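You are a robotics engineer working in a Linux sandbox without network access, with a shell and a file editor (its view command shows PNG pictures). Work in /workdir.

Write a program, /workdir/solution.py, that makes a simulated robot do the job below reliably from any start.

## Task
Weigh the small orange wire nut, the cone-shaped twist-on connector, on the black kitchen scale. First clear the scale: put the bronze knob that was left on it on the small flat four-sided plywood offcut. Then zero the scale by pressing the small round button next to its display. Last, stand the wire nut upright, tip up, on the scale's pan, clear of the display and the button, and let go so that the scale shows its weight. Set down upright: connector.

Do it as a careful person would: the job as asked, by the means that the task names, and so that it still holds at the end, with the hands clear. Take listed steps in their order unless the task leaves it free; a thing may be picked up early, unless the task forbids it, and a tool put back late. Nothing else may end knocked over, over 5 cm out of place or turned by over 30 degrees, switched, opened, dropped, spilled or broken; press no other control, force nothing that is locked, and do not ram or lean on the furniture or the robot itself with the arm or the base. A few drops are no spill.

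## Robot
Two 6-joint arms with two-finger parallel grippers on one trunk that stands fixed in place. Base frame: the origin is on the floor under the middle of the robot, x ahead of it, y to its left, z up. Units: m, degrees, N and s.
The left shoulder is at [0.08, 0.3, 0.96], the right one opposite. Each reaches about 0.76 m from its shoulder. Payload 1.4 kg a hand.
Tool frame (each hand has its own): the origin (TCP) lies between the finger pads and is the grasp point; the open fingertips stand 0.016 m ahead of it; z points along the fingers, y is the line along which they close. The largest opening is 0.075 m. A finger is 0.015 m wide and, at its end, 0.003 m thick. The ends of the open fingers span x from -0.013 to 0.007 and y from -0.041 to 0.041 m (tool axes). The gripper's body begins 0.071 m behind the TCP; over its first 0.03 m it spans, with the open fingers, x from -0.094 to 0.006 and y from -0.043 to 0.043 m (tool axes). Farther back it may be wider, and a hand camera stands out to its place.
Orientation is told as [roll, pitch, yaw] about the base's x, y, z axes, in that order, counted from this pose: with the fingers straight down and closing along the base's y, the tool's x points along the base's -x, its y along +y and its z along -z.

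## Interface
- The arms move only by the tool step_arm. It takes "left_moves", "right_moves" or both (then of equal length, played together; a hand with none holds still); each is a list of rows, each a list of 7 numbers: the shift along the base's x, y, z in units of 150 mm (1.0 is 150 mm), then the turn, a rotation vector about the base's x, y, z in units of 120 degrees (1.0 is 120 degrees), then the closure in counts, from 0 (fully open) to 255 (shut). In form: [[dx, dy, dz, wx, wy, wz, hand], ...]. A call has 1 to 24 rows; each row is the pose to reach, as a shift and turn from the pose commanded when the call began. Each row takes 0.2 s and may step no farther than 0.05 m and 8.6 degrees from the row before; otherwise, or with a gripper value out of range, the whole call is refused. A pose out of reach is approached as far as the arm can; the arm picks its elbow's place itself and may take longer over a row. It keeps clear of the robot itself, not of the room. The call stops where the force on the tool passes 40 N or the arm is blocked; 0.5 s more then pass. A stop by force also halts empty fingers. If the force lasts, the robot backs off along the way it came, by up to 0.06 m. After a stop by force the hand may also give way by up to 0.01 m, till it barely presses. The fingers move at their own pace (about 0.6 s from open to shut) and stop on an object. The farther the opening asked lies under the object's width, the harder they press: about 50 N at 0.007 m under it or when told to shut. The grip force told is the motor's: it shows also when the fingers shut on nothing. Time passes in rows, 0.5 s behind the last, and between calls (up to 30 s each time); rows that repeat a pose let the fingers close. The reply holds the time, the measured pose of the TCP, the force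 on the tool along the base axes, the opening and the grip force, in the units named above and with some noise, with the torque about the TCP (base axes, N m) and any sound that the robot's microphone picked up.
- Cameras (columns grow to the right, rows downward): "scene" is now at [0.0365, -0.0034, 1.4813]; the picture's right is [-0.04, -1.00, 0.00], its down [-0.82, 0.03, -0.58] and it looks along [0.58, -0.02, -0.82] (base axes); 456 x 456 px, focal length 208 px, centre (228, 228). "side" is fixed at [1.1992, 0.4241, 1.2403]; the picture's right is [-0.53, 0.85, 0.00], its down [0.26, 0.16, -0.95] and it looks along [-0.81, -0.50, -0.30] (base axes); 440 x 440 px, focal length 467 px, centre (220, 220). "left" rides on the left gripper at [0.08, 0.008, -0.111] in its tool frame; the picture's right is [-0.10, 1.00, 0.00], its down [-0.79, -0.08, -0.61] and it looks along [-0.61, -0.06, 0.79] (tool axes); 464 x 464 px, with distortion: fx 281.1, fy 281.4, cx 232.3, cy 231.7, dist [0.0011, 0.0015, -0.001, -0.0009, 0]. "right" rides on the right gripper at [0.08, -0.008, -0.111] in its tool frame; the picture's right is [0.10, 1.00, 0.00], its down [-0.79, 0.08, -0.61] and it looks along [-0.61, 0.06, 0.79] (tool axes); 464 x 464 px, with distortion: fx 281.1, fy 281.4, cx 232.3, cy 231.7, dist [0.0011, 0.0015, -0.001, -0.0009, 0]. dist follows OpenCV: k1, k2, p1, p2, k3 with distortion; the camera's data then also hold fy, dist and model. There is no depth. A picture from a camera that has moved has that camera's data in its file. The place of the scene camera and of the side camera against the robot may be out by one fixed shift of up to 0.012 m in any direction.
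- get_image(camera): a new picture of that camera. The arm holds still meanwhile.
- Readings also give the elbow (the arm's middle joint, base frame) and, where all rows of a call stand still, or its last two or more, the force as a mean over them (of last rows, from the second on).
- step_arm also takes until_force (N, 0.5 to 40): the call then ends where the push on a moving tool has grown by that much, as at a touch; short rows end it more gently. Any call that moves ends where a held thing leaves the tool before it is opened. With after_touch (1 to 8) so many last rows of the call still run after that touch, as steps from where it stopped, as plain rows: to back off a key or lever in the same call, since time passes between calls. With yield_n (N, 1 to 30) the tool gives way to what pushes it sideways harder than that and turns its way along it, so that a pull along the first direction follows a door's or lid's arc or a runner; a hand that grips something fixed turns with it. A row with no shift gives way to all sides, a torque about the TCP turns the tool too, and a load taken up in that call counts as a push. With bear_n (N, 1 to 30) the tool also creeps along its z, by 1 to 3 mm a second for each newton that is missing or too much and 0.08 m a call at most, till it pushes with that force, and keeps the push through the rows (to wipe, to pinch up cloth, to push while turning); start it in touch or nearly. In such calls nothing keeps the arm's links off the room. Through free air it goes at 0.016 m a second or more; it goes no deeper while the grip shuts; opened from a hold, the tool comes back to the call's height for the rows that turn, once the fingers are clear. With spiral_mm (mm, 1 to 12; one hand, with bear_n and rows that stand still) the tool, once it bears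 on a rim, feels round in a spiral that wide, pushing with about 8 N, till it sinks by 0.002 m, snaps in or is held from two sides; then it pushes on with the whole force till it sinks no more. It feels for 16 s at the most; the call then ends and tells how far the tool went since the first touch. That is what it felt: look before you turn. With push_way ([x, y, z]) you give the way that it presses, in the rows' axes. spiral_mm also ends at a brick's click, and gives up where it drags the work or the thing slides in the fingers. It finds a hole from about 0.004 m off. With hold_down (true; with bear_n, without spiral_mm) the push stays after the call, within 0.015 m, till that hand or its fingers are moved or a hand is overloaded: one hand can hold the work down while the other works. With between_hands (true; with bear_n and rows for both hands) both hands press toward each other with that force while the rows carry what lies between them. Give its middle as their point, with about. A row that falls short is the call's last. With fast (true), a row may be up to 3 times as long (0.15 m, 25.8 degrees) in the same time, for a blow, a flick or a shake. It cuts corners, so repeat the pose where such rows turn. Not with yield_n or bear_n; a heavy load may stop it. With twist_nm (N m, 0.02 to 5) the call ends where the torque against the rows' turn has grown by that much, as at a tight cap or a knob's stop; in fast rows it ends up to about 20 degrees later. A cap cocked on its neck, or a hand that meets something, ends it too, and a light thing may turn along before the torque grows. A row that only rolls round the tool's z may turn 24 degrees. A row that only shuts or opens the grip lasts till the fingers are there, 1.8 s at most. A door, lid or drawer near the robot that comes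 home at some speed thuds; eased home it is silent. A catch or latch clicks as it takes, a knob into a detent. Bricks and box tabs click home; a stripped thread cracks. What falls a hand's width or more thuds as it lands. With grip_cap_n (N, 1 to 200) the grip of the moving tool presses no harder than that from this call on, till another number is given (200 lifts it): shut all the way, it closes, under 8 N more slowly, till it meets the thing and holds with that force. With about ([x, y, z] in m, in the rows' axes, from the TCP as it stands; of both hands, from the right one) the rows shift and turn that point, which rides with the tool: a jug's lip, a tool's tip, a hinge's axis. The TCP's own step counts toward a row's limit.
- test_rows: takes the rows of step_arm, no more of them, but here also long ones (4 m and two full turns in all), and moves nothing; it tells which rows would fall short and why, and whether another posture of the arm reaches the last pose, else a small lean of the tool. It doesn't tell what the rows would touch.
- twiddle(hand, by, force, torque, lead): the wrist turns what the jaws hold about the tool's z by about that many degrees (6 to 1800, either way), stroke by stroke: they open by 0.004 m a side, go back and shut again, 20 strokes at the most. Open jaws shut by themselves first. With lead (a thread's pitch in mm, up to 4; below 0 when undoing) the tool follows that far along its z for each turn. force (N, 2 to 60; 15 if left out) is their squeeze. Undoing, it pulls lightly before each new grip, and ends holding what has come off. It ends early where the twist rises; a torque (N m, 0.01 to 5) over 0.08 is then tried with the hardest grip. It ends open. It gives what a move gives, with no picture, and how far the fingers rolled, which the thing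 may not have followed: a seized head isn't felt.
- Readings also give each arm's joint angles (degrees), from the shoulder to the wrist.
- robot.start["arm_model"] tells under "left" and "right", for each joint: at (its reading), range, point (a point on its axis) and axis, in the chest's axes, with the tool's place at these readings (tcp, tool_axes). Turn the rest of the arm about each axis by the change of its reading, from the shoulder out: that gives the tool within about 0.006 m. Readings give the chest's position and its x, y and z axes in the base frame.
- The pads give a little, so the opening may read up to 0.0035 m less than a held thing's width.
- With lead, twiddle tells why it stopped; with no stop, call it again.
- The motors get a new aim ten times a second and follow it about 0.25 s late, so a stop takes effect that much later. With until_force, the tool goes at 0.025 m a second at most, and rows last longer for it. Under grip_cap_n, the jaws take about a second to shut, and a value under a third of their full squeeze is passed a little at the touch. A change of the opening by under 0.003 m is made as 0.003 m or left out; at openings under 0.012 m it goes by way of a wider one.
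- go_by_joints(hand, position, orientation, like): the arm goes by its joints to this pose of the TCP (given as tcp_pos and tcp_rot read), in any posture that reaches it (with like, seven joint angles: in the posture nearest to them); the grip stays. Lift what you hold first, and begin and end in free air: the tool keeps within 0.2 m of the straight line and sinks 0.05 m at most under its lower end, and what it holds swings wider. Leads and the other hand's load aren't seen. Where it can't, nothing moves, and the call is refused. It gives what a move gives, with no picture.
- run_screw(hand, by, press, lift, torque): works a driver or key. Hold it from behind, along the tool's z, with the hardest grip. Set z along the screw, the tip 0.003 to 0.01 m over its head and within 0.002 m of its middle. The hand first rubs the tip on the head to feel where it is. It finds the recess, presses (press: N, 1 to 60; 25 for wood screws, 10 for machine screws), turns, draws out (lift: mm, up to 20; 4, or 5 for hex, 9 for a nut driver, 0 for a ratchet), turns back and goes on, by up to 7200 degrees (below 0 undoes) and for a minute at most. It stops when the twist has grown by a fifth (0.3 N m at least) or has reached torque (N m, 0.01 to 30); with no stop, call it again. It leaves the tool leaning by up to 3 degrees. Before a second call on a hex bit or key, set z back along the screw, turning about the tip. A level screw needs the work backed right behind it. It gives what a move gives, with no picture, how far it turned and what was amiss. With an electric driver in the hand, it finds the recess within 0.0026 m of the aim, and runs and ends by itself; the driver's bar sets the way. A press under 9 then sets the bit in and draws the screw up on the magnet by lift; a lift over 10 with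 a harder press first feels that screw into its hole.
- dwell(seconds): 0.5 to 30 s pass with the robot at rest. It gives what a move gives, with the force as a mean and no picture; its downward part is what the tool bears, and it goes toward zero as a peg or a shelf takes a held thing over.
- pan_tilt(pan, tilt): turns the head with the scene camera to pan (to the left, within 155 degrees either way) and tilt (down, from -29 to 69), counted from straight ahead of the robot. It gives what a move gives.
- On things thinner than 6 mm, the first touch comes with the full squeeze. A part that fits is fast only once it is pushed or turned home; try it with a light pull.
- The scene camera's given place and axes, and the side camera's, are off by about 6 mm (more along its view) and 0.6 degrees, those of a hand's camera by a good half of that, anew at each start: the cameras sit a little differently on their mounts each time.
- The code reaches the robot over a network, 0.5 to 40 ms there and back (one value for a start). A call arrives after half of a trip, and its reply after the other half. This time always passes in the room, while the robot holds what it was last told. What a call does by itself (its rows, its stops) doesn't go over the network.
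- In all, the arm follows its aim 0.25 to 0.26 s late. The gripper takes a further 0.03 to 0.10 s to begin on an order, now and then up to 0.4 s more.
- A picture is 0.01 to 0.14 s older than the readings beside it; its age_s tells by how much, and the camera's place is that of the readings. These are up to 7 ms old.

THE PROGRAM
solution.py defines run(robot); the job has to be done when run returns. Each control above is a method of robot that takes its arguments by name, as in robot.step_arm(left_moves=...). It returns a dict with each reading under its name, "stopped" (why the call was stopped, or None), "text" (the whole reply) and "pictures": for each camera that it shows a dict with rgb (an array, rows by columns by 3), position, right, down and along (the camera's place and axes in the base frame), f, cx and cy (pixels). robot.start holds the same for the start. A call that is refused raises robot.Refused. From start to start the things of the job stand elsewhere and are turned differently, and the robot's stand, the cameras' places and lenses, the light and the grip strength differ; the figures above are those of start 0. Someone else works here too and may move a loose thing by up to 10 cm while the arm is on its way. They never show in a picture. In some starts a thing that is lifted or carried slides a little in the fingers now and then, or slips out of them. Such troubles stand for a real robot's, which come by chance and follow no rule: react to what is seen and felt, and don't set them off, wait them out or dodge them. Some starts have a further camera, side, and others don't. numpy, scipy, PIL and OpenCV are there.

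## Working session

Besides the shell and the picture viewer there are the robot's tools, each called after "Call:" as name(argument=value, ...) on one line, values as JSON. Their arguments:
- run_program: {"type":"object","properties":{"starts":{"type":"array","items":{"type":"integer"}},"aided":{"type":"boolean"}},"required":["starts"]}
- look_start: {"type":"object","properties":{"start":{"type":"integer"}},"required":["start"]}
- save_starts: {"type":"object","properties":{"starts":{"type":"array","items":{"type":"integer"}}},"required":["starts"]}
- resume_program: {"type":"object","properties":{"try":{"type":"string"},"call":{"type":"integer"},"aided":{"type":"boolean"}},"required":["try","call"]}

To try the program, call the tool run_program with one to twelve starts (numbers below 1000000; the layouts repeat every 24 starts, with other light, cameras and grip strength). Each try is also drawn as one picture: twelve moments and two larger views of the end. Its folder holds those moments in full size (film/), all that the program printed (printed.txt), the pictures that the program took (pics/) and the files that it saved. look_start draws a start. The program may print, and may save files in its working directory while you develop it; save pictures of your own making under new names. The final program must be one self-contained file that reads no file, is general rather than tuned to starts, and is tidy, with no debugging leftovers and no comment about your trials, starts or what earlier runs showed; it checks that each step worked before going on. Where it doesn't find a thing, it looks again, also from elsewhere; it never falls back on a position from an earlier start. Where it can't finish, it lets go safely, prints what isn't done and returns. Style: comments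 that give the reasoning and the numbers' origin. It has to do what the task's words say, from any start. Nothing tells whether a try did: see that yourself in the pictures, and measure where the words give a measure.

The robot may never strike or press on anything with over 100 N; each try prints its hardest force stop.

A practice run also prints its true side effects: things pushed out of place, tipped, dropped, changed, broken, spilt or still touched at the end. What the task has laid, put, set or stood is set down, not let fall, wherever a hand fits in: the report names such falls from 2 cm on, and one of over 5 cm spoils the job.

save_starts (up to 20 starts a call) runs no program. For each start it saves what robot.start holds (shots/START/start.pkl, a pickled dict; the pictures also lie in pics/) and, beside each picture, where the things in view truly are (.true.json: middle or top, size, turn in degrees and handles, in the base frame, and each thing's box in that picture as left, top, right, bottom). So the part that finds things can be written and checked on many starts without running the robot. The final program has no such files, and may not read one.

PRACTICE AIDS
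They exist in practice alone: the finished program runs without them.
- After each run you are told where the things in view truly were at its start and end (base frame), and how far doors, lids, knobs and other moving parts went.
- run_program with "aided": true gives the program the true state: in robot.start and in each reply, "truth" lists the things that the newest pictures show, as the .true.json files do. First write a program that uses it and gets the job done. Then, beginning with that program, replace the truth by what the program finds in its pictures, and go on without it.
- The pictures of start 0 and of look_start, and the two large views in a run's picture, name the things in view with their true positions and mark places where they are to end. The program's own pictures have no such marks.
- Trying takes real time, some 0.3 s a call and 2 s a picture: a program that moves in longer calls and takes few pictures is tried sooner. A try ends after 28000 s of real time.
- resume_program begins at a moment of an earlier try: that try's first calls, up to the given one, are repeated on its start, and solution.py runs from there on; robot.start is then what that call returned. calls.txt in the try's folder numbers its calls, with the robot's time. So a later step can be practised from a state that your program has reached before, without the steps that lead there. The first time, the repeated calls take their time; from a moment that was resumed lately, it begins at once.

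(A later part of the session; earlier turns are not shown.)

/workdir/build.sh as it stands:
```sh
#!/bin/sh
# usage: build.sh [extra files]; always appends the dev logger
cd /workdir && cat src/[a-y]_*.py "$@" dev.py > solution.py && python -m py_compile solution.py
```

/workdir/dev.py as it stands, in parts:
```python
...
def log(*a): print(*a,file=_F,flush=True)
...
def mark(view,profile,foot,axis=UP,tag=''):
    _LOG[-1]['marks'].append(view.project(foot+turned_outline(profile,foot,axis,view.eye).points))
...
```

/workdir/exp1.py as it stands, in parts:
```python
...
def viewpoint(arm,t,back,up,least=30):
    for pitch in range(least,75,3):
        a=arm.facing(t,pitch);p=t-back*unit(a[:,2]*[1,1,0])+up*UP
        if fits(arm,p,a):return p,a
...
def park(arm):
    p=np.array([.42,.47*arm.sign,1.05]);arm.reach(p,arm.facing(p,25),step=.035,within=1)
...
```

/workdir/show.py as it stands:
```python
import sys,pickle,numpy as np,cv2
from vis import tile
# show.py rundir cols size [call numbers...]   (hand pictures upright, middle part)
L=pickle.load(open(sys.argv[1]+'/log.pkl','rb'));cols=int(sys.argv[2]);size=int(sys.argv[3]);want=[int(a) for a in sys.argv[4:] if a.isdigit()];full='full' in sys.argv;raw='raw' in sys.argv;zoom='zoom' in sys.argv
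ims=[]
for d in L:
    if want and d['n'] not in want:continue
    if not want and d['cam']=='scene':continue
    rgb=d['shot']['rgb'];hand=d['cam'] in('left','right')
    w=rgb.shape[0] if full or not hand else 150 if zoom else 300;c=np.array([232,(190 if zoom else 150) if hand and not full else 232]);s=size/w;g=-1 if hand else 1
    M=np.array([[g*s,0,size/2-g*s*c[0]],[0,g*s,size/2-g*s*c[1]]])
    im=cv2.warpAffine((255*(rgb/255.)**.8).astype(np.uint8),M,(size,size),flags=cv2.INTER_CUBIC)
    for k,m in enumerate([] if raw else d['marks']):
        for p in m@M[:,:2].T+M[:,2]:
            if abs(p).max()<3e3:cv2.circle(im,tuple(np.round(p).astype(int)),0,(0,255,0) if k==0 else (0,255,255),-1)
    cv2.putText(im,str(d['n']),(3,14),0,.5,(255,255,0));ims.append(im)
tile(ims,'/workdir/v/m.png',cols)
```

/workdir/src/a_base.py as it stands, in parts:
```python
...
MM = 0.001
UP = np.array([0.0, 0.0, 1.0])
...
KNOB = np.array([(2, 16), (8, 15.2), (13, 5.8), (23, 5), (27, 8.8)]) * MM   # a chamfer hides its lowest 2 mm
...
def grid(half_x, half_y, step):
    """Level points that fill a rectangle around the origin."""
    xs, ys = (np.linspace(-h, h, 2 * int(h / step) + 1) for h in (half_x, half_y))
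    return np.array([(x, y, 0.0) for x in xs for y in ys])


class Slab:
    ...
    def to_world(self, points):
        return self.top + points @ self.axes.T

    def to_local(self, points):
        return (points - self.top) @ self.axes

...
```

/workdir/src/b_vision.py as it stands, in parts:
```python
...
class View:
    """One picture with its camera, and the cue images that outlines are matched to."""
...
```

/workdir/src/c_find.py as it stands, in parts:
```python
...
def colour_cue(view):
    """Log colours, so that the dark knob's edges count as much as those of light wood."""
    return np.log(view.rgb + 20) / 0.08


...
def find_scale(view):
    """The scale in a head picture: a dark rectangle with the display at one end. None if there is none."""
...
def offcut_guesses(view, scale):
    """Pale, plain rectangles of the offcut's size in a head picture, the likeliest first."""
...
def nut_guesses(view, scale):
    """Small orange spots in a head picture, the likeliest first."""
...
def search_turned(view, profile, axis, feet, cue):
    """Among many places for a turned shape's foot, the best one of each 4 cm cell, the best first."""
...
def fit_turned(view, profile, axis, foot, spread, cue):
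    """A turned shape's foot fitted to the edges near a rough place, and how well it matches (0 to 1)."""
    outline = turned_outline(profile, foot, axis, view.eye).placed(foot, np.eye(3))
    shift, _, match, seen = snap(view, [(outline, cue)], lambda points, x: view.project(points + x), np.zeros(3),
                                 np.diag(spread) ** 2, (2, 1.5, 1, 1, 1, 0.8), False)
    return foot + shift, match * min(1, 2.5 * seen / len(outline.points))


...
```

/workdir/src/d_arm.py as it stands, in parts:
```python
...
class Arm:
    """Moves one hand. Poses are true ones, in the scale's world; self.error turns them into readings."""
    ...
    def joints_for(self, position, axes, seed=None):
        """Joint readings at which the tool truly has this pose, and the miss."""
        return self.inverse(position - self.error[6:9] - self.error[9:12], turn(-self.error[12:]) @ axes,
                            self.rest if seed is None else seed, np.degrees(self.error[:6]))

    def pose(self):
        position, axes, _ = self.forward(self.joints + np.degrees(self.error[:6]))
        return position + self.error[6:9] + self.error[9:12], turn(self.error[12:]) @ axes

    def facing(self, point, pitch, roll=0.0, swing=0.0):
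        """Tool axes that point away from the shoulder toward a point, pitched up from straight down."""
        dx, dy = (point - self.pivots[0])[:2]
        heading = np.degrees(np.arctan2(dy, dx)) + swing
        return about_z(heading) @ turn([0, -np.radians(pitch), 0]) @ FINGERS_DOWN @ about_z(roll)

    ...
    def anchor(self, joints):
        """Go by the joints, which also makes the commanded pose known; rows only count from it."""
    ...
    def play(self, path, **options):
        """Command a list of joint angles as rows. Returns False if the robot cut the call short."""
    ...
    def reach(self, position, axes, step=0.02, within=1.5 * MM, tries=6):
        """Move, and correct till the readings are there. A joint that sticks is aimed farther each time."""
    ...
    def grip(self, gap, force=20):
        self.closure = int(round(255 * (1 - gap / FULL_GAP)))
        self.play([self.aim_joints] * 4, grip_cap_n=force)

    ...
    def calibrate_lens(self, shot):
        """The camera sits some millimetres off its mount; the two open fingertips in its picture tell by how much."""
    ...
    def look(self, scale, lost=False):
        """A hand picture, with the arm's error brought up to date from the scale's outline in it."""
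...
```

```bash
cd /workdir && cut -c1-210 runs/006_start0/dev.txt; python show.py runs/006_start0 6 300
```

```text
reach 2 left [ 420.  470. 1050.] calls 1 err [-0.9  0.2 -3.2] [-0.1  0.5 -0. ] q [-25.3  16.7  70.8  68.1  90.1  -0.1] F [-3.6, -2.4, -2.2] gap 75.0
lens [-0.6 -1.3  5.2]
reach 4 right [ 420. -470. 1050.] calls 1 err [ 0.6 -0.5 -2.6] [0.1 0.4 0.1] q [-25.3  17.   70.2  68.2  90.1  -0.1] F [-0.4, 1.0, -0.1] gap 75.0
lens [-4.1  1.7  3.4]
scale [659.1   9.3 914.3] -0.05392589445674115 offcut [ 665.9 -264.8  914.3] 0.09285289746964698 nut [710.  270.  896.3] truth {'name': 'kitchen scale', 'centre': [0.65, 0.0, 0.889], 'size': [0.17, 0.22, 0.018]
reach 7 right [ 516.9  -64.1 1054.3] calls 1 err [-0.8  0.4  1.1] [-0.2  0.   0.1] q [27.4 44.9 26.7 75.5 90.2 -0.1] F [2.7, 2.4, 2.0] gap 75.0
look 8 right tcp [ 519.   -58.2 1075.3] corr [ 4.8  6.5 19.9] [ 2.8  0.6 -3.1] m 0.75 n 164 gap 75.0
knob [668.2  54.3 914.5] [np.float64(0.53), np.float64(0.34), np.float64(0.36), np.float64(0.27), np.float64(0.27)]
pitch 58
reach 10 right [629.2  31.6 979.7] calls 1 err [-1.5 -0.8  0.6] [-0.3  0.4 -0.2] q [30.5 48.9 56.2 18.1 90.7 -3.7] F [-2.4, -1.0, 1.2] gap 44.7
look 11 right tcp [624.2  27.4 976.7] corr [ 5.9  3.3 18. ] [ 3.4  1.2 -1.9] m 0.55 n 78 gap 44.7
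  thing [674.8  47.3 921.9] d [ 6.6 -7.   7.4] m 0.19 in tool [-5.7 -8.1 60.3] cam h 48.236537518856146
reach 12 right [659.9  38.9 967.1] calls 1 err [ 0.2  0.9 -1.2] [-0.2  0.1  0.3] q [30.  62.8 33.  26.9 90.7 -4.1] F [-11.2, -6.1, -0.3] gap 44.7
look 13 right tcp [657.2  40.9 965.8] corr [ 5.1  4.9 18.7] [ 3.5  1.3 -1.9] m 0.49 n 57 gap 44.7
  thing [673.5  49.9 923.7] d [-1.3  2.6  1.8] m 0.30 in tool [ 2.9 -0.2 23.8] cam h 34.828572827844795
reach 19 right [669.1  47.4 953.9] calls 6 err [-0.9  1.  -2.4] [-0.3  0.2 -0.1] q [30.1 71.4 19.6 31.9 90.9 -4. ] F [-3.9, -3.4, -0.3] gap 44.7
look 20 right tcp [668.1  45.8 950.1] corr [ 7.2  3.1 17.8] [ 3.2  1.4 -1.8] m 0.42 n 57 gap 44.7
  thing [664.1  58.8 925.1] d [-9.4  8.9  1.4] m 0.33 in tool [-3.3 13.3  1.4] cam h 18.330990144536983
reach 26 right [659.7  56.2 955.3] calls 6 err [-0.3 -1.9 -0.2] [-0.   0.2  0. ] q [31.  65.2 31.  26.4 90.6 -3.7] F [2.1, 1.2, -0.6] gap 44.7
look 27 right tcp [656.1  55.8 953.5] corr [ 5.7  5.2 16.6] [ 3.3  1.5 -1.8] m 0.49 n 62 gap 44.7
  thing [666.4  57.9 932.4] d [ 2.3 -0.9  7.3] m 0.31 in tool [-10.4  -3.5   5.2] cam h 13.664371872266546
gap 0.0 35.3
reach 29 right [658.5  57.4 960. ] calls 1 err [-1.4  1.1  2.3] [ 0.2 -0.1  0.2] q [31.3 65.3 29.2 27.6 90.8 -3.7] F [-5.6, -2.7, -0.9] gap 0.0
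look 30 right tcp [656.1  56.4 962.8] corr [ 6.4  4.1 17.5] [ 3.4  1.6 -1.7] m 0.47 n 53 gap 0.0
  held [24.4  3.1 22.9] was [21.4 -3.6 21.7] m 0.25 foot [660.2  62.6 930. ]
reach 31 right [661.9  -1.6 963.2] calls 1 err [ 0.4 -0.6 -3.1] [-0.1  0.4  0.3] q [26.5 54.2 50.6 17.9 90.2 -4.2] F [13.8, 6.9, 1.0] gap 0.0
reach 32 right [661.4 -55.1 963.2] calls 1 err [-0.7 -0.4 -0.5] [-0.2  0.2  0. ] q [22.4 46.8 63.4 12.4 90.5 -4.2] F [11.2, 4.7, 1.3] gap 0.0
reach 33 right [ 660.9 -108.5  963.2] calls 1 err [-0.9 -0.2 -0.7] [ 0.2 -0.  -0.1] q [17.8 41.8 72.5  8.  90.3 -3.9] F [5.9, 2.3, 0.8] gap 0.0
reach 34 right [ 660.5 -161.8  963.2] calls 1 err [-1.3  0.6 -2.5] [-0.3  0.1  0.2] q [13.1 38.5 78.2  5.8 90.3 -4.4] F [6.5, 1.3, 0.4] gap 0.0
reach 35 right [ 660.  -215.1  963.2] calls 1 err [ 1.  -0.5 -2.6] [-0.1  0.1 -0.1] q [ 8.  36.7 81.3  4.4 90.4 -4.3] F [5.3, 1.8, -1.2] gap 0.0
reach 36 right [ 659.6 -268.3  963.2] calls 1 err [-0.7  1.3 -0.4] [0.3 0.1 0.1] q [ 3.  35.1 83.4  3.8 90.  -4. ] F [1.8, 0.9, -1.0] gap 0.0
look 37 right tcp [ 656.7 -267.6  962.7] corr [ 4.4  4.7 17.2] [ 3.7 -0.2 -1.7] m 0.39 n 9 gap 0.0
  held [28.6  6.9 24.1] was [24.4  3.1 22.9] m 0.12 foot [ 661.5 -260.2  925.7]
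reach 41 right [ 661.  -272.   955.4] calls 4 err [ 0.6 -0.9  0.8] [ 0.  -0.1 -0.1] q [ 2.4 36.  83.6  2.6 89.8 -4.4] F [-1.4, -1.2, -2.1] gap 0.0
look 42 right tcp [ 659.6 -273.5  955.8] corr [ 4.4  4.6 17.3] [ 3.6 -0.2 -1.7] m 0.17 n 6 gap 0.0
  held [30.8  5.8 25.3] was [28.6  6.9 24.1] m 0.13 foot [ 664.4 -267.4  916.3]
reach 45 right [ 661.2 -270.8  951.9] calls 3 err [-2.  -0.2 -2.7] [ 0.   0.6 -0.1] q [ 2.6 36.3 84.4  2.3 90.  -4.2] F [4.2, 0.2, -0.7] gap 0.0
look 46 right tcp [ 657.3 -271.5  948.6] corr [ 4.4  4.6 17.4] [ 3.6 -0.2 -1.8] m 0.19 n 8 gap 0.0
  held [25.5  4.4 24.2] was [30.8  5.8 25.3] m 0.17 foot [ 663.8 -266.6  914. ]
look 48 right tcp [ 657.3 -271.6  948.6] corr [ 4.3  4.6 17.4] [ 3.6 -0.2 -1.8] m 0.20 n 8 gap 39.9
  set [ 667.2 -269.3  914.2] 0.14260624883791945
reach 49 right [ 606.8 -274.4  980.9] calls 1 err [ 1.1 -0.2  1.3] [ 0.2 -0.4 -0.2] q [ 2.4 23.1 97.1  2.4 89.9 -4.1] F [4.7, 0.7, -0.3] gap 39.9
look 50 right tcp [ 605.9 -275.5  981.8] corr [ 4.1  5.2 17.1] [ 3.6 -0.2 -1.8] m 0.34 n 22 gap 39.9
  set [ 662.9 -255.7  907.8] 0.12368524748282647
pitch 32
reach 52 right [569.2 -47.5 973.6] calls 1 err [-1.2  0.1 -0.7] [ 0.1  0.  -0.1] q [26.7 51.2 39.2 57.9 90.8 -3.8] F [-7.9, -4.3, -2.4] gap 0.0
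look 53 right tcp [566.5 -48.9 974.3] corr [ 5.9  5.  18.9] [ 2.9  0.8 -3.3] m 0.67 n 142 gap 0.0
reach 57 right [569.2 -47.5 948.6] calls 4 err [ 0.4 -1.2  0.7] [ 0.1 -0.  -0.1] q [26.6 49.8 47.7 51.  90.8 -4. ] F [2.4, 0.8, 1.3] gap 0.0
look 58 right tcp [566.5 -47.7 947.9] corr [ 4.9  6.9 18.1] [ 2.8  0.8 -3.1] m 0.63 n 137 gap 0.0
  !! call 59 step_arm None ['heard: click']
reach 61 right [569.2 -47.5 938.6] calls 3 err [-0.2  0.   0.3] [-0.1  0.1  0.1] q [26.6 49.8 49.8 49.1 90.9 -4.1] F [-1.9, -0.9, -2.0] gap 0.0
look 62 right tcp [566.6 -48.  938.1] corr [ 4.5  7.2 17.7] [ 2.9  0.9 -3. ] m 0.64 n 135 gap 0.0
  !! call 63 step_arm None ['heard: click']
press 0 [-0.4  1.  -0.2] [3.3, 2.3, 3.4] ['t: 73.9', 'left_tcp_pos: [0.4203, 0.4714, 1.0481]']
press 3 [-0.4  1.  -0.7] [4.3, 3.8, 3.9] ['t: 74.9', 'left_tcp_pos: [0.4203, 0.4714, 1.0481]']
look 65 right tcp [567.1 -47.9 933.4] corr [ 4.8  6.8 18.3] [ 2.9  0.9 -3. ] m 0.63 n 133 gap 0.0
press 6 [ 0.   0.7 -0.1] [5.5, 3.1, 6.3] ['t: 75.8', 'left_tcp_pos: [0.4204, 0.4714, 1.0481]']
press 10 [-0.2  0.8 -0.2] [2.8, 1.8, 5.7] ['t: 76.8', 'left_tcp_pos: [0.4204, 0.4714, 1.0481]']
look 68 right tcp [566.9 -48.  933.4] corr [ 4.9  6.2 18.6] [ 2.9  0.9 -3. ] m 0.62 n 135 gap 0.0
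press 15 [-0.3  0.4 -0.3] [2.3, 2.0, 8.0] ['t: 77.8', 'left_tcp_pos: [0.4204, 0.4714, 1.0481]']
press 20 [-0.5  0.4 -1. ] [3.7, 2.6, 9.4] ['t: 78.7', 'left_tcp_pos: [0.4204, 0.4714, 1.0481]']
press 26 [-0.7  0.7 -1.2] [1.9, 1.2, 10.8] ['t: 79.6', 'left_tcp_pos: [0.4204, 0.4715, 1.0481]']
look 72 right tcp [566.7 -48.2 933.1] corr [ 5.   5.7 19.4] [ 3.  1. -3.] m 0.62 n 135 gap 0.0
reach 73 right [539.2 -47.5 983.6] calls 1 err [ 0.9  1.  -1. ] [ 0.1 -0.2  0.1] q [28.3 42.1 53.7 52.5 92.  -2.7] F [-1.0, -1.5, -3.0] gap 0.0
look 74 right tcp [538.1 -48.  981.7] corr [ 4.7  5.4 18.5] [ 2.9  0.9 -3.1] m 0.67 n 140 gap 0.0
reach 75 right [ 420. -470. 1050.] calls 1 err [-0.4 -0.7 -2. ] [-0.1  0.  -0. ] q [-25.7  15.3  76.4  63.6  90.9  -4.7] F [-4.4, 2.9, -2.6] gap 0.0
reach 76 left [ 515.1   79.2 1054.3] calls 1 err [ 0.6 -1.1  0.2] [-0.1 -0.2  0. ] q [26.  39.6 36.6 70.5 90.1  0.1] F [-6.2, 4.3, -4.4] gap 75.0
look 77 left tcp [ 521.1   95.8 1066.3] corr [ 5.  17.8 11.8] [ 1.7  1.7 -0.4] m 0.83 n 164 gap 75.0
pitch 46
reach 79 left [640.1 273.2 986.3] calls 1 err [-1.  -0.4  0.8] [0.2 0.4 0.2] q [ 4.4 36.7 67.1 28.4 90.9  2.1] F [-3.6, 0.7, 0.7] gap 35.1
look 80 left tcp [640.2 269.9 987.4] corr [ 3.  13.6 10.4] [ 1.1  2.2 -0.2] m 0.42 n 24 gap 35.1
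nut [710.4 271.2 896.5] 0.5257481763457009
reach 81 left [666.1 273.1 957.7] calls 1 err [-1.4  0.5 -1.2] [0.1 0.2 0.2] q [ 3.9 43.5 63.  25.5 90.7  1.8] F [-12.5, 0.6, -2.4] gap 35.1
look 82 left tcp [665.2 273.4 956.1] corr [ 3.2 13.7 10.5] [ 1.1  2.2 -0.2] m 0.65 n 14 gap 35.1
  thing [710.3 271.2 897.3] d [-0.1  0.   0.8] m 0.52 in tool [-5.2 -0.4 58. ] cam h 75.09828155295517
reach 83 left [694.  271.9 938.5] calls 1 err [ 0.8 -0.1  2.2] [ 0.1 -0.1 -0.1] q [ 3.8 52.8 50.2 28.6 90.4  1.6] F [-8.9, 0.6, -1.7] gap 35.1
look 84 left tcp [695.2 271.6 940.5] corr [ 3.5 13.9 10.7] [ 1.1  2.2 -0.2] m 0.56 n 4 gap 35.1
  thing [710.2 270.8 898.1] d [-0.1 -0.4  0.8] m 0.48 in tool [ 4.2 -0.2 24.9] cam h 58.03139203907215
reach 87 left [705.9 271.  924.3] calls 3 err [-0.6  0.6 -0.5] [ 0.1  0.1 -0.2] q [ 3.8 56.9 46.3 28.6 90.2  1.4] F [0.5, -0.6, -1.2] gap 35.1
look 88 left tcp [705.7 271.4 923.5] corr [ 3.7 14.  10.7] [ 1.1  2.2 -0.2] m 0.00 n 0 gap 35.1
  thing [711.  270.8 899.4] d [ 0.8 -0.   1.3] m 0.50 in tool [-2.3 -0.4  5.3] cam h 40.187412707480604
reach 92 left [706.7 271.  925.6] calls 4 err [-0.3  0.5  0.9] [ 0.1  0.2 -0. ] q [ 3.8 57.6 44.4 30.  90.4  1.5] F [-1.9, 0.3, -1.5] gap 35.1
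look 93 left tcp [706.5 271.3 926.3] corr [ 3.7 14.1 10.7] [ 1.1  2.2 -0.1] m 0.00 n 0 gap 35.1
  thing [711.1 270.5 899.2] d [ 0.1 -0.2 -0.3] m 0.50 in tool [ 0.4 -0.5  6.9] cam h 43.333674309328444
gap 0.0101 19.3
reach 95 left [706.4 271.5 957.6] calls 1 err [ 0.6 -0.4  2.3] [ 0.1 -0.4 -0.2] q [ 3.8 58.5 35.4 37.5 90.3  1.4] F [-8.9, 0.1, -1.7] gap 10.1
look 96 left tcp [707.3 271.  959.8] corr [ 3.7 14.1 10.6] [ 1.1  2.2 -0.1] m 0.00 n 0 gap 10.1
  held [16.6  1.3 22.7] was [16.4 -0.8 22.3] m 0.49 foot [712.4 272.1 932.1]
reach 98 left [694.3 222.5 958.1] calls 2 err [-0.4  1.4  1.6] [-0.2  0.  -0. ] q [ 8.2 55.  41.9 35.  90.3  1.8] F [-3.3, 0.0, -3.3] gap 10.1
reach 99 left [682.5 175.7 958.1] calls 1 err [-0.5  1.4 -2.7] [0.3 0.2 0.2] q [12.8 53.7 45.  33.4 91.   1.9] F [6.5, -1.1, -0.3] gap 10.1
reach 100 left [670.7 128.8 958.1] calls 1 err [ 0.3 -0.2  2.2] [-0.  -0.2 -0.2] q [17.2 53.6 44.3 33.7 90.6  1.7] F [-6.8, 3.0, -2.2] gap 10.1
reach 101 left [658.9  81.9 958.1] calls 1 err [ 0.7  1.  -1. ] [ 0.  -0.1  0.3] q [21.6 55.4 41.7 34.6 91.   2.1] F [-7.9, 3.8, -1.8] gap 10.1
reach 103 left [647.1  35.  958.1] calls 2 err [ 0.6  1.7 -3.7] [ 0.3  0.3 -0. ] q [25.8 59.9 33.5 38.8 90.7  1.8] F [2.7, -1.5, -0.4] gap 10.1
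look 104 left tcp [647.9  35.  947.8] corr [ 6.6 15.3  4.3] [ 1.8  1.8 -0.6] m 0.58 n 98 gap 10.1
  held [16.2 -2.  22.4] was [16.6  1.3 22.7] m 0.45 foot [651.2  31.3 920.5]
reach 107 left [648.5  38.1 945.6] calls 3 err [ 0.9 -0.4  0.2] [-0.1  0.1  0.1] q [25.5 58.9 36.3 36.5 90.9  2.1] F [-9.8, 3.5, -2.3] gap 10.1
look 108 left tcp [649.9  36.5 947.1] corr [ 7.1 13.9  5.6] [ 1.7  1.7 -0.6] m 0.57 n 94 gap 10.1
  held [16.3 -2.1 22.5] was [16.2 -2.  22.4] m 0.46 foot [653.4  32.5 919.8]
reach 111 left [648.5  38.3 939.7] calls 3 err [0.  0.6 1. ] [ 0.1 -0.1 -0.2] q [25.4 57.3 40.7 33.7 90.8  1.7] F [-6.2, 2.9, -0.1] gap 10.1
look 112 left tcp [649.   39.2 941.1] corr [ 7.4 14.4  5.9] [ 1.8  1.8 -0.7] m 0.53 n 95 gap 10.1
  held [15.7  1.3 22.6] was [16.3 -2.1 22.5] m 0.59 foot [654.5  38.2 914.1]
look 114 left tcp [648.6  39.8 936.7] corr [ 7.4 14.6  5.8] [ 1.8  1.8 -0.7] m 0.52 n 93 gap 39.9
  set [653.5  36.6 913.6] 0.4928242233732787
reach 115 left [609.3  57.3 978.6] calls 1 err [-0.6 -0.5 -1.8] [ 0.2  0.4 -0.2] q [25.6 43.2 57.6 31.8 91.   1.7] F [7.0, -2.4, 0.7] gap 39.9
look 116 left tcp [609.2  58.8 977.3] corr [ 7.4 17.1  6.3] [ 1.8  1.9 -0.5] m 0.68 n 140 gap 39.9
  set [651.7  36.2 914. ] 0.4257041896125214
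look 117 left tcp [609.2  58.9 977.4] corr [ 7.3 17.2  6.4] [ 1.8  1.9 -0.4] m 0.67 n 140 gap 39.9
reach 118 left [ 420.  470. 1050.] calls 1 err [-0.3  0.8 -0.5] [ 0.   0.  -0.1] q [-24.6  11.3  79.8  61.4  89.9   1.4] F [-3.5, -1.8, -2.2] gap 39.9
cpu 10.275767269 wall 256.3352212905884
```

View /workdir/v/m.png

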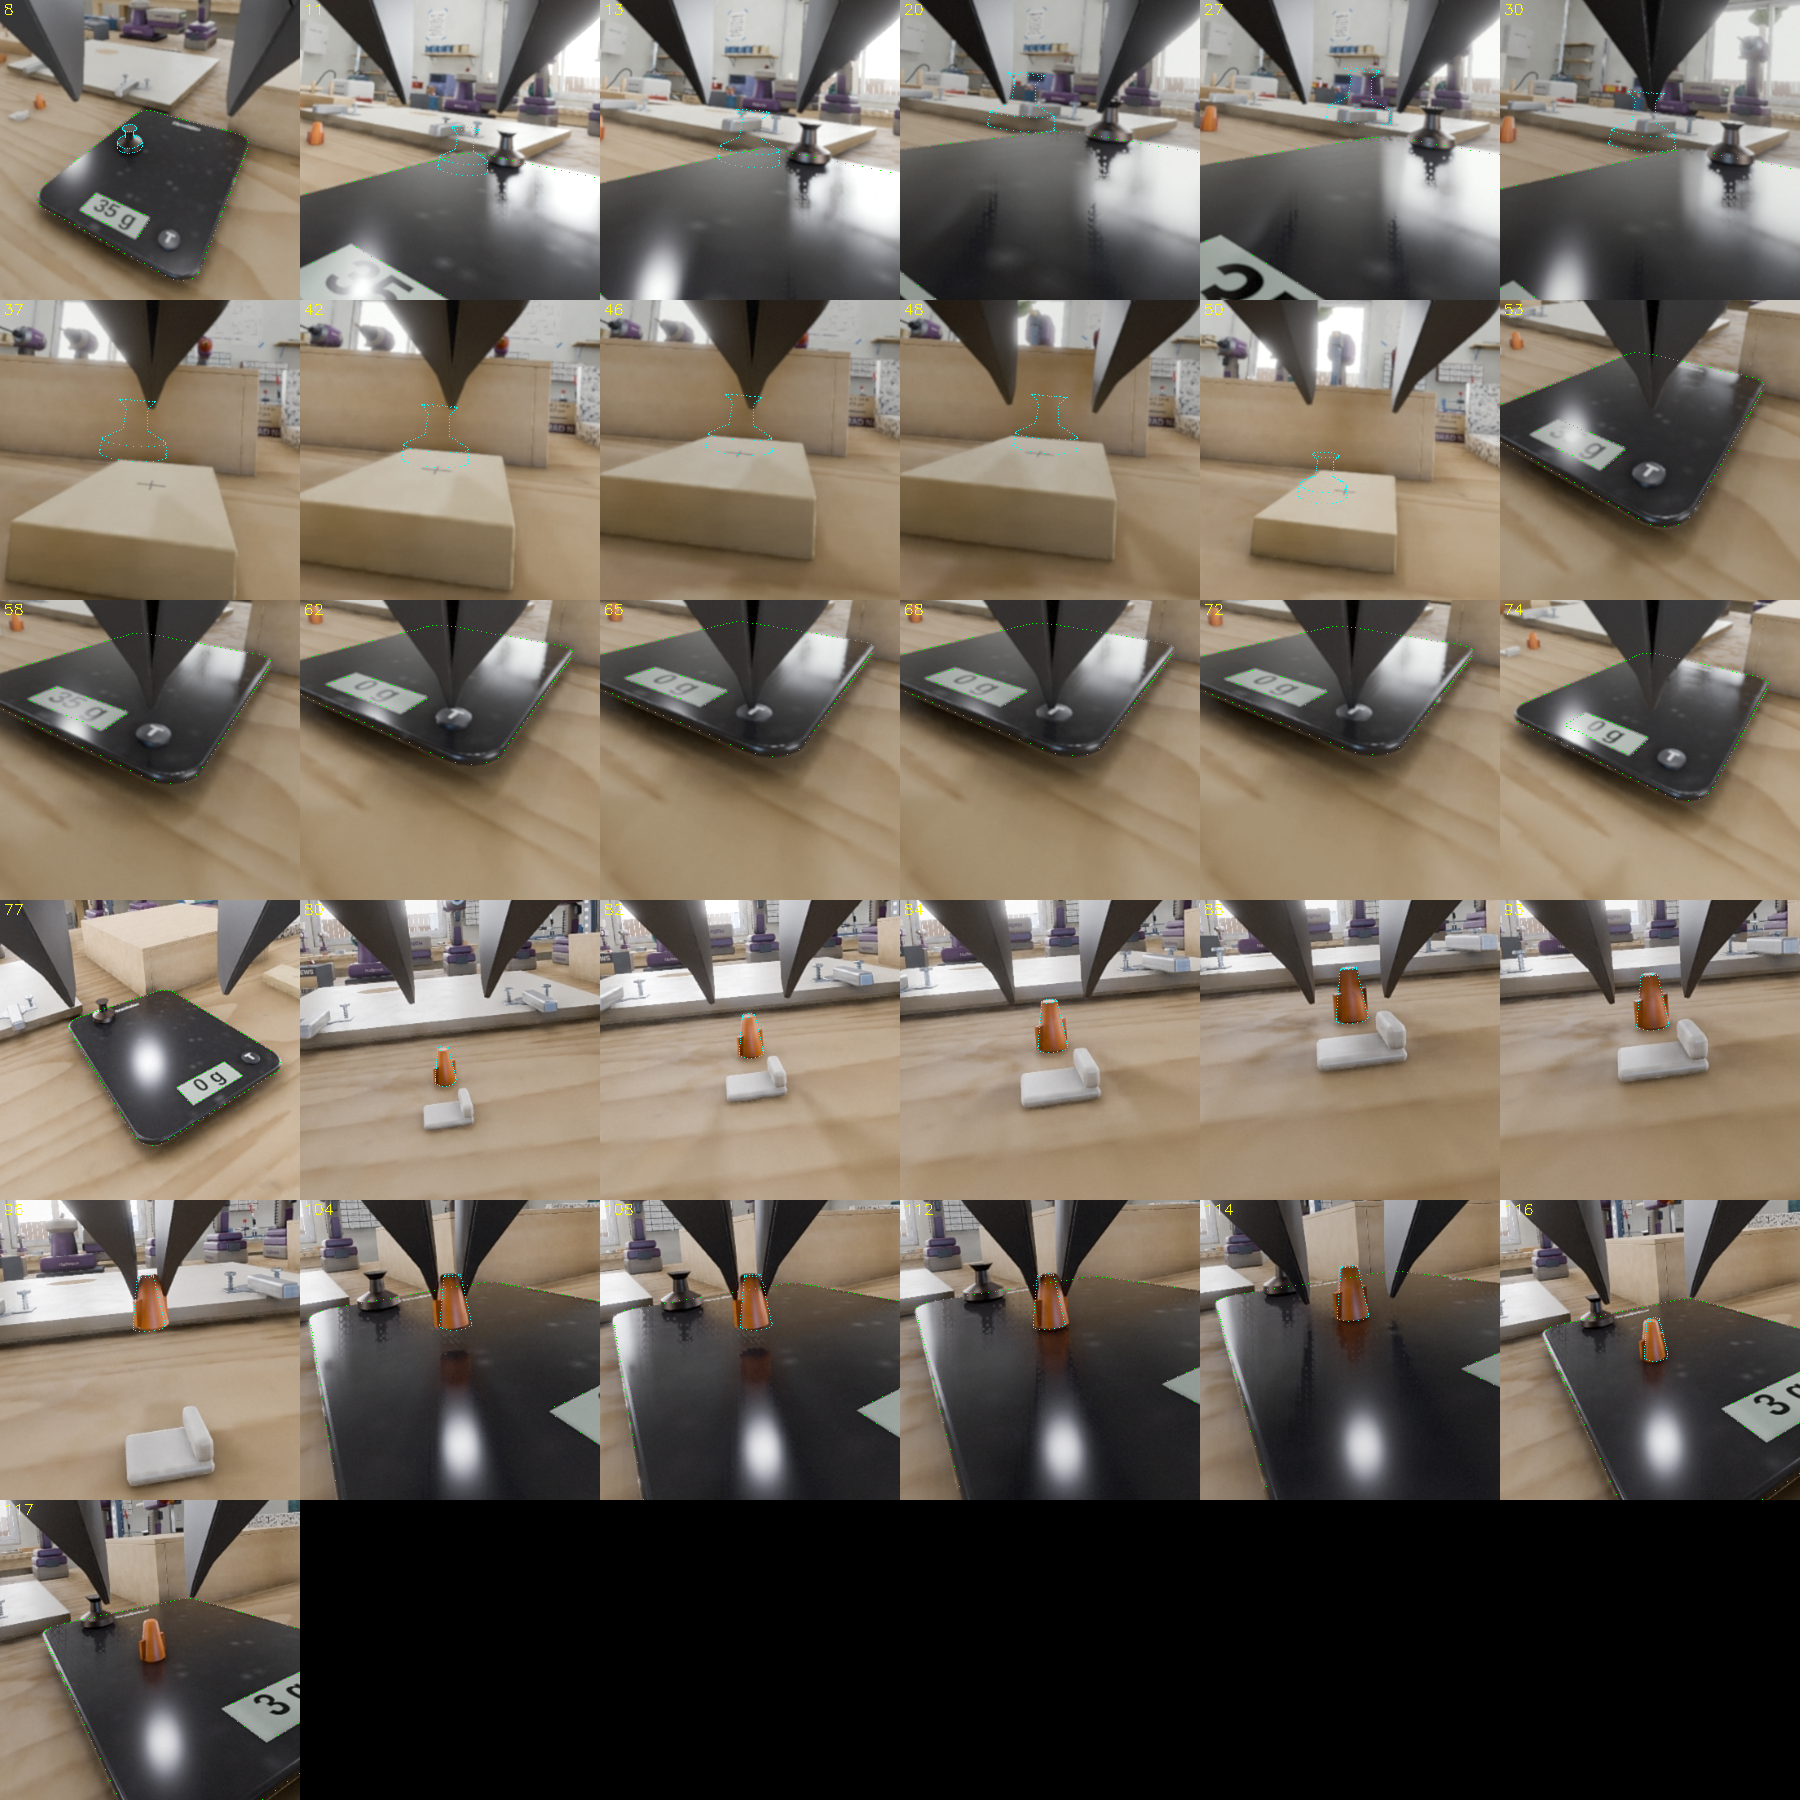

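```bash
cd /workdir && sed '/^def run(robot)/,$d' exp1.py > exp0.py && cat >> exp0.py <<'E'
def setup(robot):
    arms=Arm(robot,'left'),Arm(robot,'right')
    for a in arms:
        a.calibrate_lens(robot.start['pictures'][a.side]);p=a.pose()[0]+[-.01,0,.1]
        a.anchor(a.joints_for(p,a.facing(p,10))[0]);park(a);log('lens',(a.lens_true-a.lens)*1e3)
    robot.pan_tilt(pan=0,tilt=45)
    v=View(robot.get_image(camera='scene')['pictures']['scene'])
    scale=find_scale(v);offcut=offcut_guesses(v,scale)[0];nut=nut_guesses(v,scale)[0]
    log('scale',scale.top*1e3,scale.yaw,'offcut',offcut.top*1e3,offcut.yaw,'nut',nut*1e3)
    return arms,scale,offcut,nut
def findknob(v,scale):
    cue=colour_cue(v)
    F=[fit_turned(v,KNOB,UP,f,(.005,.005,.002),cue) for f in search_turned(v,KNOB,UP,scale.to_world(grid(.1,.075,.002)),1.5*cv2.GaussianBlur(cue,(0,0),1))[:5]]
    knob,m=max(F,key=lambda f:f[1]);log('knob',knob*1e3,[round(float(f[1]),2) for f in F]);mark(v,KNOB,knob);return knob
E
cat > exp2.py <<'E'
def run(robot):
    (L,R),scale,offcut,nut=setup(robot)
    L.reach(*viewpoint(L,scale.top,.16,.14),step=.03,within=.01);v=L.look(scale,True)
    L.grip(.02);bench=scale.top[2]-.018
    T=scale.to_world(np.array([-.015,.062,0]))
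    for pitch,roll in((62,0),(72,0),(80,0),(72,35),(72,-35),(78,55),(78,-55)):
        a=L.facing(T,pitch,roll);ch=(a@L.lens_true)[2]
        p=np.r_[T[:2],bench+.04-ch]
        L.reach(p+.03*UP,a,within=.01);L.reach(p,a,within=.003);L.look(scale)
        q0=L.joints;zs=[]
        for d in range(4,44,4):
            if p[2]-d*MM<scale.top[2]+.012:break
            L.play([L.joints_for(p-d*MM*UP,a,q0)[0]+[0,.65,.2,-.2,0,0]]*1);pp,aa=L.pose();zs.append(((pp+aa@L.lens_true)[2]-bench)*1e3)
        v=L.look(scale);pp,aa=L.pose()
        log('RES',pitch,roll,np.array(zs),'cam',(v.eye[2]-bench)*1e3,'tcp',(pp[2]-bench)*1e3,'up in tool',aa[2].round(3).tolist(),'eye rel',scale.to_local(v.eye)*1e3)
        L.reach(p+.03*UP,a,within=.01)
    robot.get_image(camera='side')
E
./build.sh exp0.py exp2.py
```

```text
(no output)
```

Call:
run_program(starts=[4], aided=true)

```text
start 4: the program ran to its end; ended at 107 s after 111 calls; force stops 0; side effects: none; picture: runs/007_start4/film.png
truly, at the start (base frame, m): bronze cabinet knob middle [0.622, -0.005, 0.911], turned -123.0 degrees; plywood offcut middle [0.672, -0.175, 0.889], turned 57.0 degrees; kitchen scale tare button middle [0.564, -0.055, 0.899], slid to -0.0 (shut 0.0, open 0.002); wire connector middle [0.738, 0.182, 0.892], turned 31.0 degrees; kitchen scale pan top [0.668, 0.0, 0.898], turned -90.0 degrees; shelf support clip middle [0.66, 0.26, 0.886], turned 90.0 degrees; kitchen scale middle [0.65, 0.0, 0.889], turned -90.0 degrees; cedar shim middle [0.71, -0.58, 0.883], turned 88.0 degrees; cedar shim middle [0.76, -0.58, 0.883], turned 93.0 degrees
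truly, at the end (base frame, m): bronze cabinet knob middle [0.622, -0.005, 0.911], turned -123.0 degrees; plywood offcut middle [0.672, -0.175, 0.889], turned 57.0 degrees; kitchen scale tare button middle [0.564, -0.055, 0.899], slid to -0.0 (shut 0.0, open 0.002); wire connector middle [0.738, 0.182, 0.892], turned 31.0 degrees; kitchen scale pan top [0.668, 0.0, 0.898], turned -90.0 degrees; kitchen scale middle [0.65, 0.0, 0.889], turned -90.0 degrees; first hinge screw middle [0.83, 0.116, 0.912], slid to 0.0 (shut 0.0, open 0.014); shelf support clip middle [0.66, 0.26, 0.886], turned 90.0 degrees; second hinge screw middle [0.83, 0.164, 0.912], slid to 0.0 (shut 0.0, open 0.014); cedar shim middle [0.71, -0.58, 0.883], turned 88.0 degrees; third hinge screw middle [0.83, 0.356, 0.912], slid to 0.0 (shut 0.0, open 0.014); door being fitted middle [0.93, 0.26, 0.897], turned 90.0 degrees; cedar shim middle [0.76, -0.58, 0.883], turned 93.0 degrees; upturned drawer box middle [0.92, -0.2, 0.925], turned 90.0 degrees; vise crank handle middle [0.401, -0.88, 0.959], turned to 0.0 degrees (shut 0.0, open 2880.0); vise sliding jaw middle [0.517, -0.88, 0.96], slid to 0.0 (shut 0.0, open 0.048)
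truly, parts that move: kitchen scale tare button slides from 0 (shut) to 2 (open) mm: -0 at the start, -0 to -0 on the way, -0 at the end; vise crank handle turns from 0 (shut) to 2880 (open) degrees: 0 at the start, 0 to 0 on the way, 0 at the end; vise sliding jaw slides from 0 (shut) to 48 (open) mm: 0 at the start, 0 to 0 on the way, 0 at the end; first hinge screw slides from 0 (shut) to 14 (open) mm: 0 at the start, 0 to 0 on the way, 0 at the end; second hinge screw slides from 0 (shut) to 14 (open) mm: 0 at the start, 0 to 0 on the way, 0 at the end; third hinge screw slides from 0 (shut) to 14 (open) mm: 0 at the start, 0 to 0 on the way, 0 at the end
```

```bash
cd /workdir && grep -E "RES|!!|lens|look" runs/007_start4/dev.txt | cut -c1-260
```

```text
lens [-0.9  1.2 -1.3]
lens [0.4 5.3 5.8]
look 8 left tcp [ 501.3  100.4 1044.9] corr [-4.9 15.1  7.2] [ 0.1 -1.5  1.7] m 0.88 n 159 gap 75.0
look 14 left tcp [635.9  78.3 936.2] corr [-3.  16.2 10.1] [-0.4 -1.3  1.9] m 0.14 n 96 gap 20.0
look 21 left tcp [636.6  76.8 917.2] corr [-2.6 16.  10.1] [-0.4 -1.3  1.9] m 0.11 n 98 gap 20.0
RES 62 0 [38.5 34.8 30.2 25.9 22.3 19.6] cam 19.5793363225224 tcp 36.901401671462274 up in tool [-0.882, -0.001, -0.472] eye rel [-137.7  119.6    1.6]
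look 25 left tcp [636.   77.5 963.1] corr [-3.4 16.3 10.3] [-0.5 -1.2  1.9] m 0.31 n 81 gap 20.0
look 36 left tcp [637.8  73.4 944.1] corr [-2.1 12.4  9.7] [-1.3 -0.7  1.6] m 0.40 n 89 gap 20.0
RES 72 0 [36.7 34.1 29.6 25.4 22.7 22.4 22.4 22.1 22.1 21.8] cam 21.359181824584628 tcp 63.8136965564573 up in tool [-0.954, -0.015, -0.3] eye rel [-131.3  114.1    3.4]
look 40 left tcp [636.   76.5 979. ] corr [-2.8 12.8  9.8] [-1.5 -0.7  1.5] m 0.13 n 60 gap 20.0
look 51 left tcp [639.8  76.6 969.2] corr [-2.6 12.7  9.8] [-1.5 -0.7  1.5] m 0.12 n 65 gap 20.0
RES 80 0 [36.3 31.8 28.6 24.5 24.1 24.4 24.1 24.  24.1 23.7] cam 23.67174145783535 tcp 88.88720099055148 up in tool [-0.992, -0.0, -0.122] eye rel [-120.4  113.4    5.7]
look 55 left tcp [637.4  76.9 943.4] corr [-2.8 13.   9.5] [-1.3 -0.8  1.7] m 0.17 n 109 gap 20.0
look 64 left tcp [640.3  77.6 928.1] corr [-2.5 12.8  9.4] [-1.3 -0.8  1.6] m 0.26 n 108 gap 20.0
RES 72 35 [37.  33.4 29.3 24.2 22.6 22.7 22.5 22.6] cam 22.28540518717159 tcp 47.786554273999585 up in tool [-0.781, 0.558, -0.281] eye rel [-107.4  156.6    4.3]
look 69 left tcp [635.4  76.5 950.4] corr [-1.5 12.6 10. ] [-1.1 -0.8  1.7] m 0.25 n 85 gap 20.0
look 80 left tcp [640.2  72.3 938.5] corr [-0.2 11.1  9.5] [-1.1 -1.1  1.6] m 0.37 n 99 gap 20.0
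RES 72 -35 [37.1 32.5 28.5 24.4 22.2 21.5 21.6 21.7 21.8 21.7] cam 20.619354870936135 tcp 58.250430918012185 up in tool [-0.783, -0.561, -0.267] eye rel [-142.3   69.4    2.6]
look 86 left tcp [636.3  77.9 931.1] corr [-1.6 11.7  8.5] [-1.4 -1.   1.5] m 0.22 n 84 gap 20.0
look 92 left tcp [639.5  77.1 922.4] corr [-1.4 11.7  8.6] [-1.5 -0.9  1.5] m 0.16 n 59 gap 19.9
RES 78 55 [38.4 31.1 28.7 26.7 25.2] cam 25.312215165435802 tcp 42.139592593572694 up in tool [-0.566, 0.803, -0.186] eye rel [-94.8 169.9   7.3]
look 99 left tcp [636.6  77.8 948.9] corr [ 0.  11.7  9.7] [-1.2 -1.   1.5] m 0.29 n 68 gap 20.0
look 109 left tcp [640.1  69.5 932.6] corr [1.4 7.8 9.2] [-1.7 -0.6  1.6] m 0.44 n 87 gap 20.0
RES 78 -55 [35.8 31.3 28.1 23.9 20.7 20.9 20.5 20.5 20.3] cam 20.545817981644454 tcp 52.286888867397074 up in tool [-0.543, -0.822, -0.17] eye rel [-144.1   42.5    2.5]
```

```bash
cd /workdir && python show.py runs/007_start4 4 400 14 21 25 36 51 64 80 109 full; python - <<'E'
import pickle,cv2
L=pickle.load(open('runs/007_start4/log.pkl','rb'))
im=cv2.imread('v/m.png')
s=cv2.imread(sorted(__import__('glob').glob('runs/007_start4/film/*'))[6]);print(sorted(__import__('glob').glob('runs/007_start4/film/*')),s.shape)
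E
```

```text
['runs/007_start4/film/00_0s.png', 'runs/007_start4/film/01_7s.png', 'runs/007_start4/film/02_19s.png', 'runs/007_start4/film/03_24s.png', 'runs/007_start4/film/04_35s.png', 'runs/007_start4/film/05_47s.png', 'runs/007_start4/film/06_58s.png', 'runs/007_start4/film/07_69s.png', 'runs/007_start4/film/08_82s.png', 'runs/007_start4/film/09_87s.png', 'runs/007_start4/film/10_101s.png', 'runs/007_start4/film/11_107s.png'] (400, 640, 3)
```

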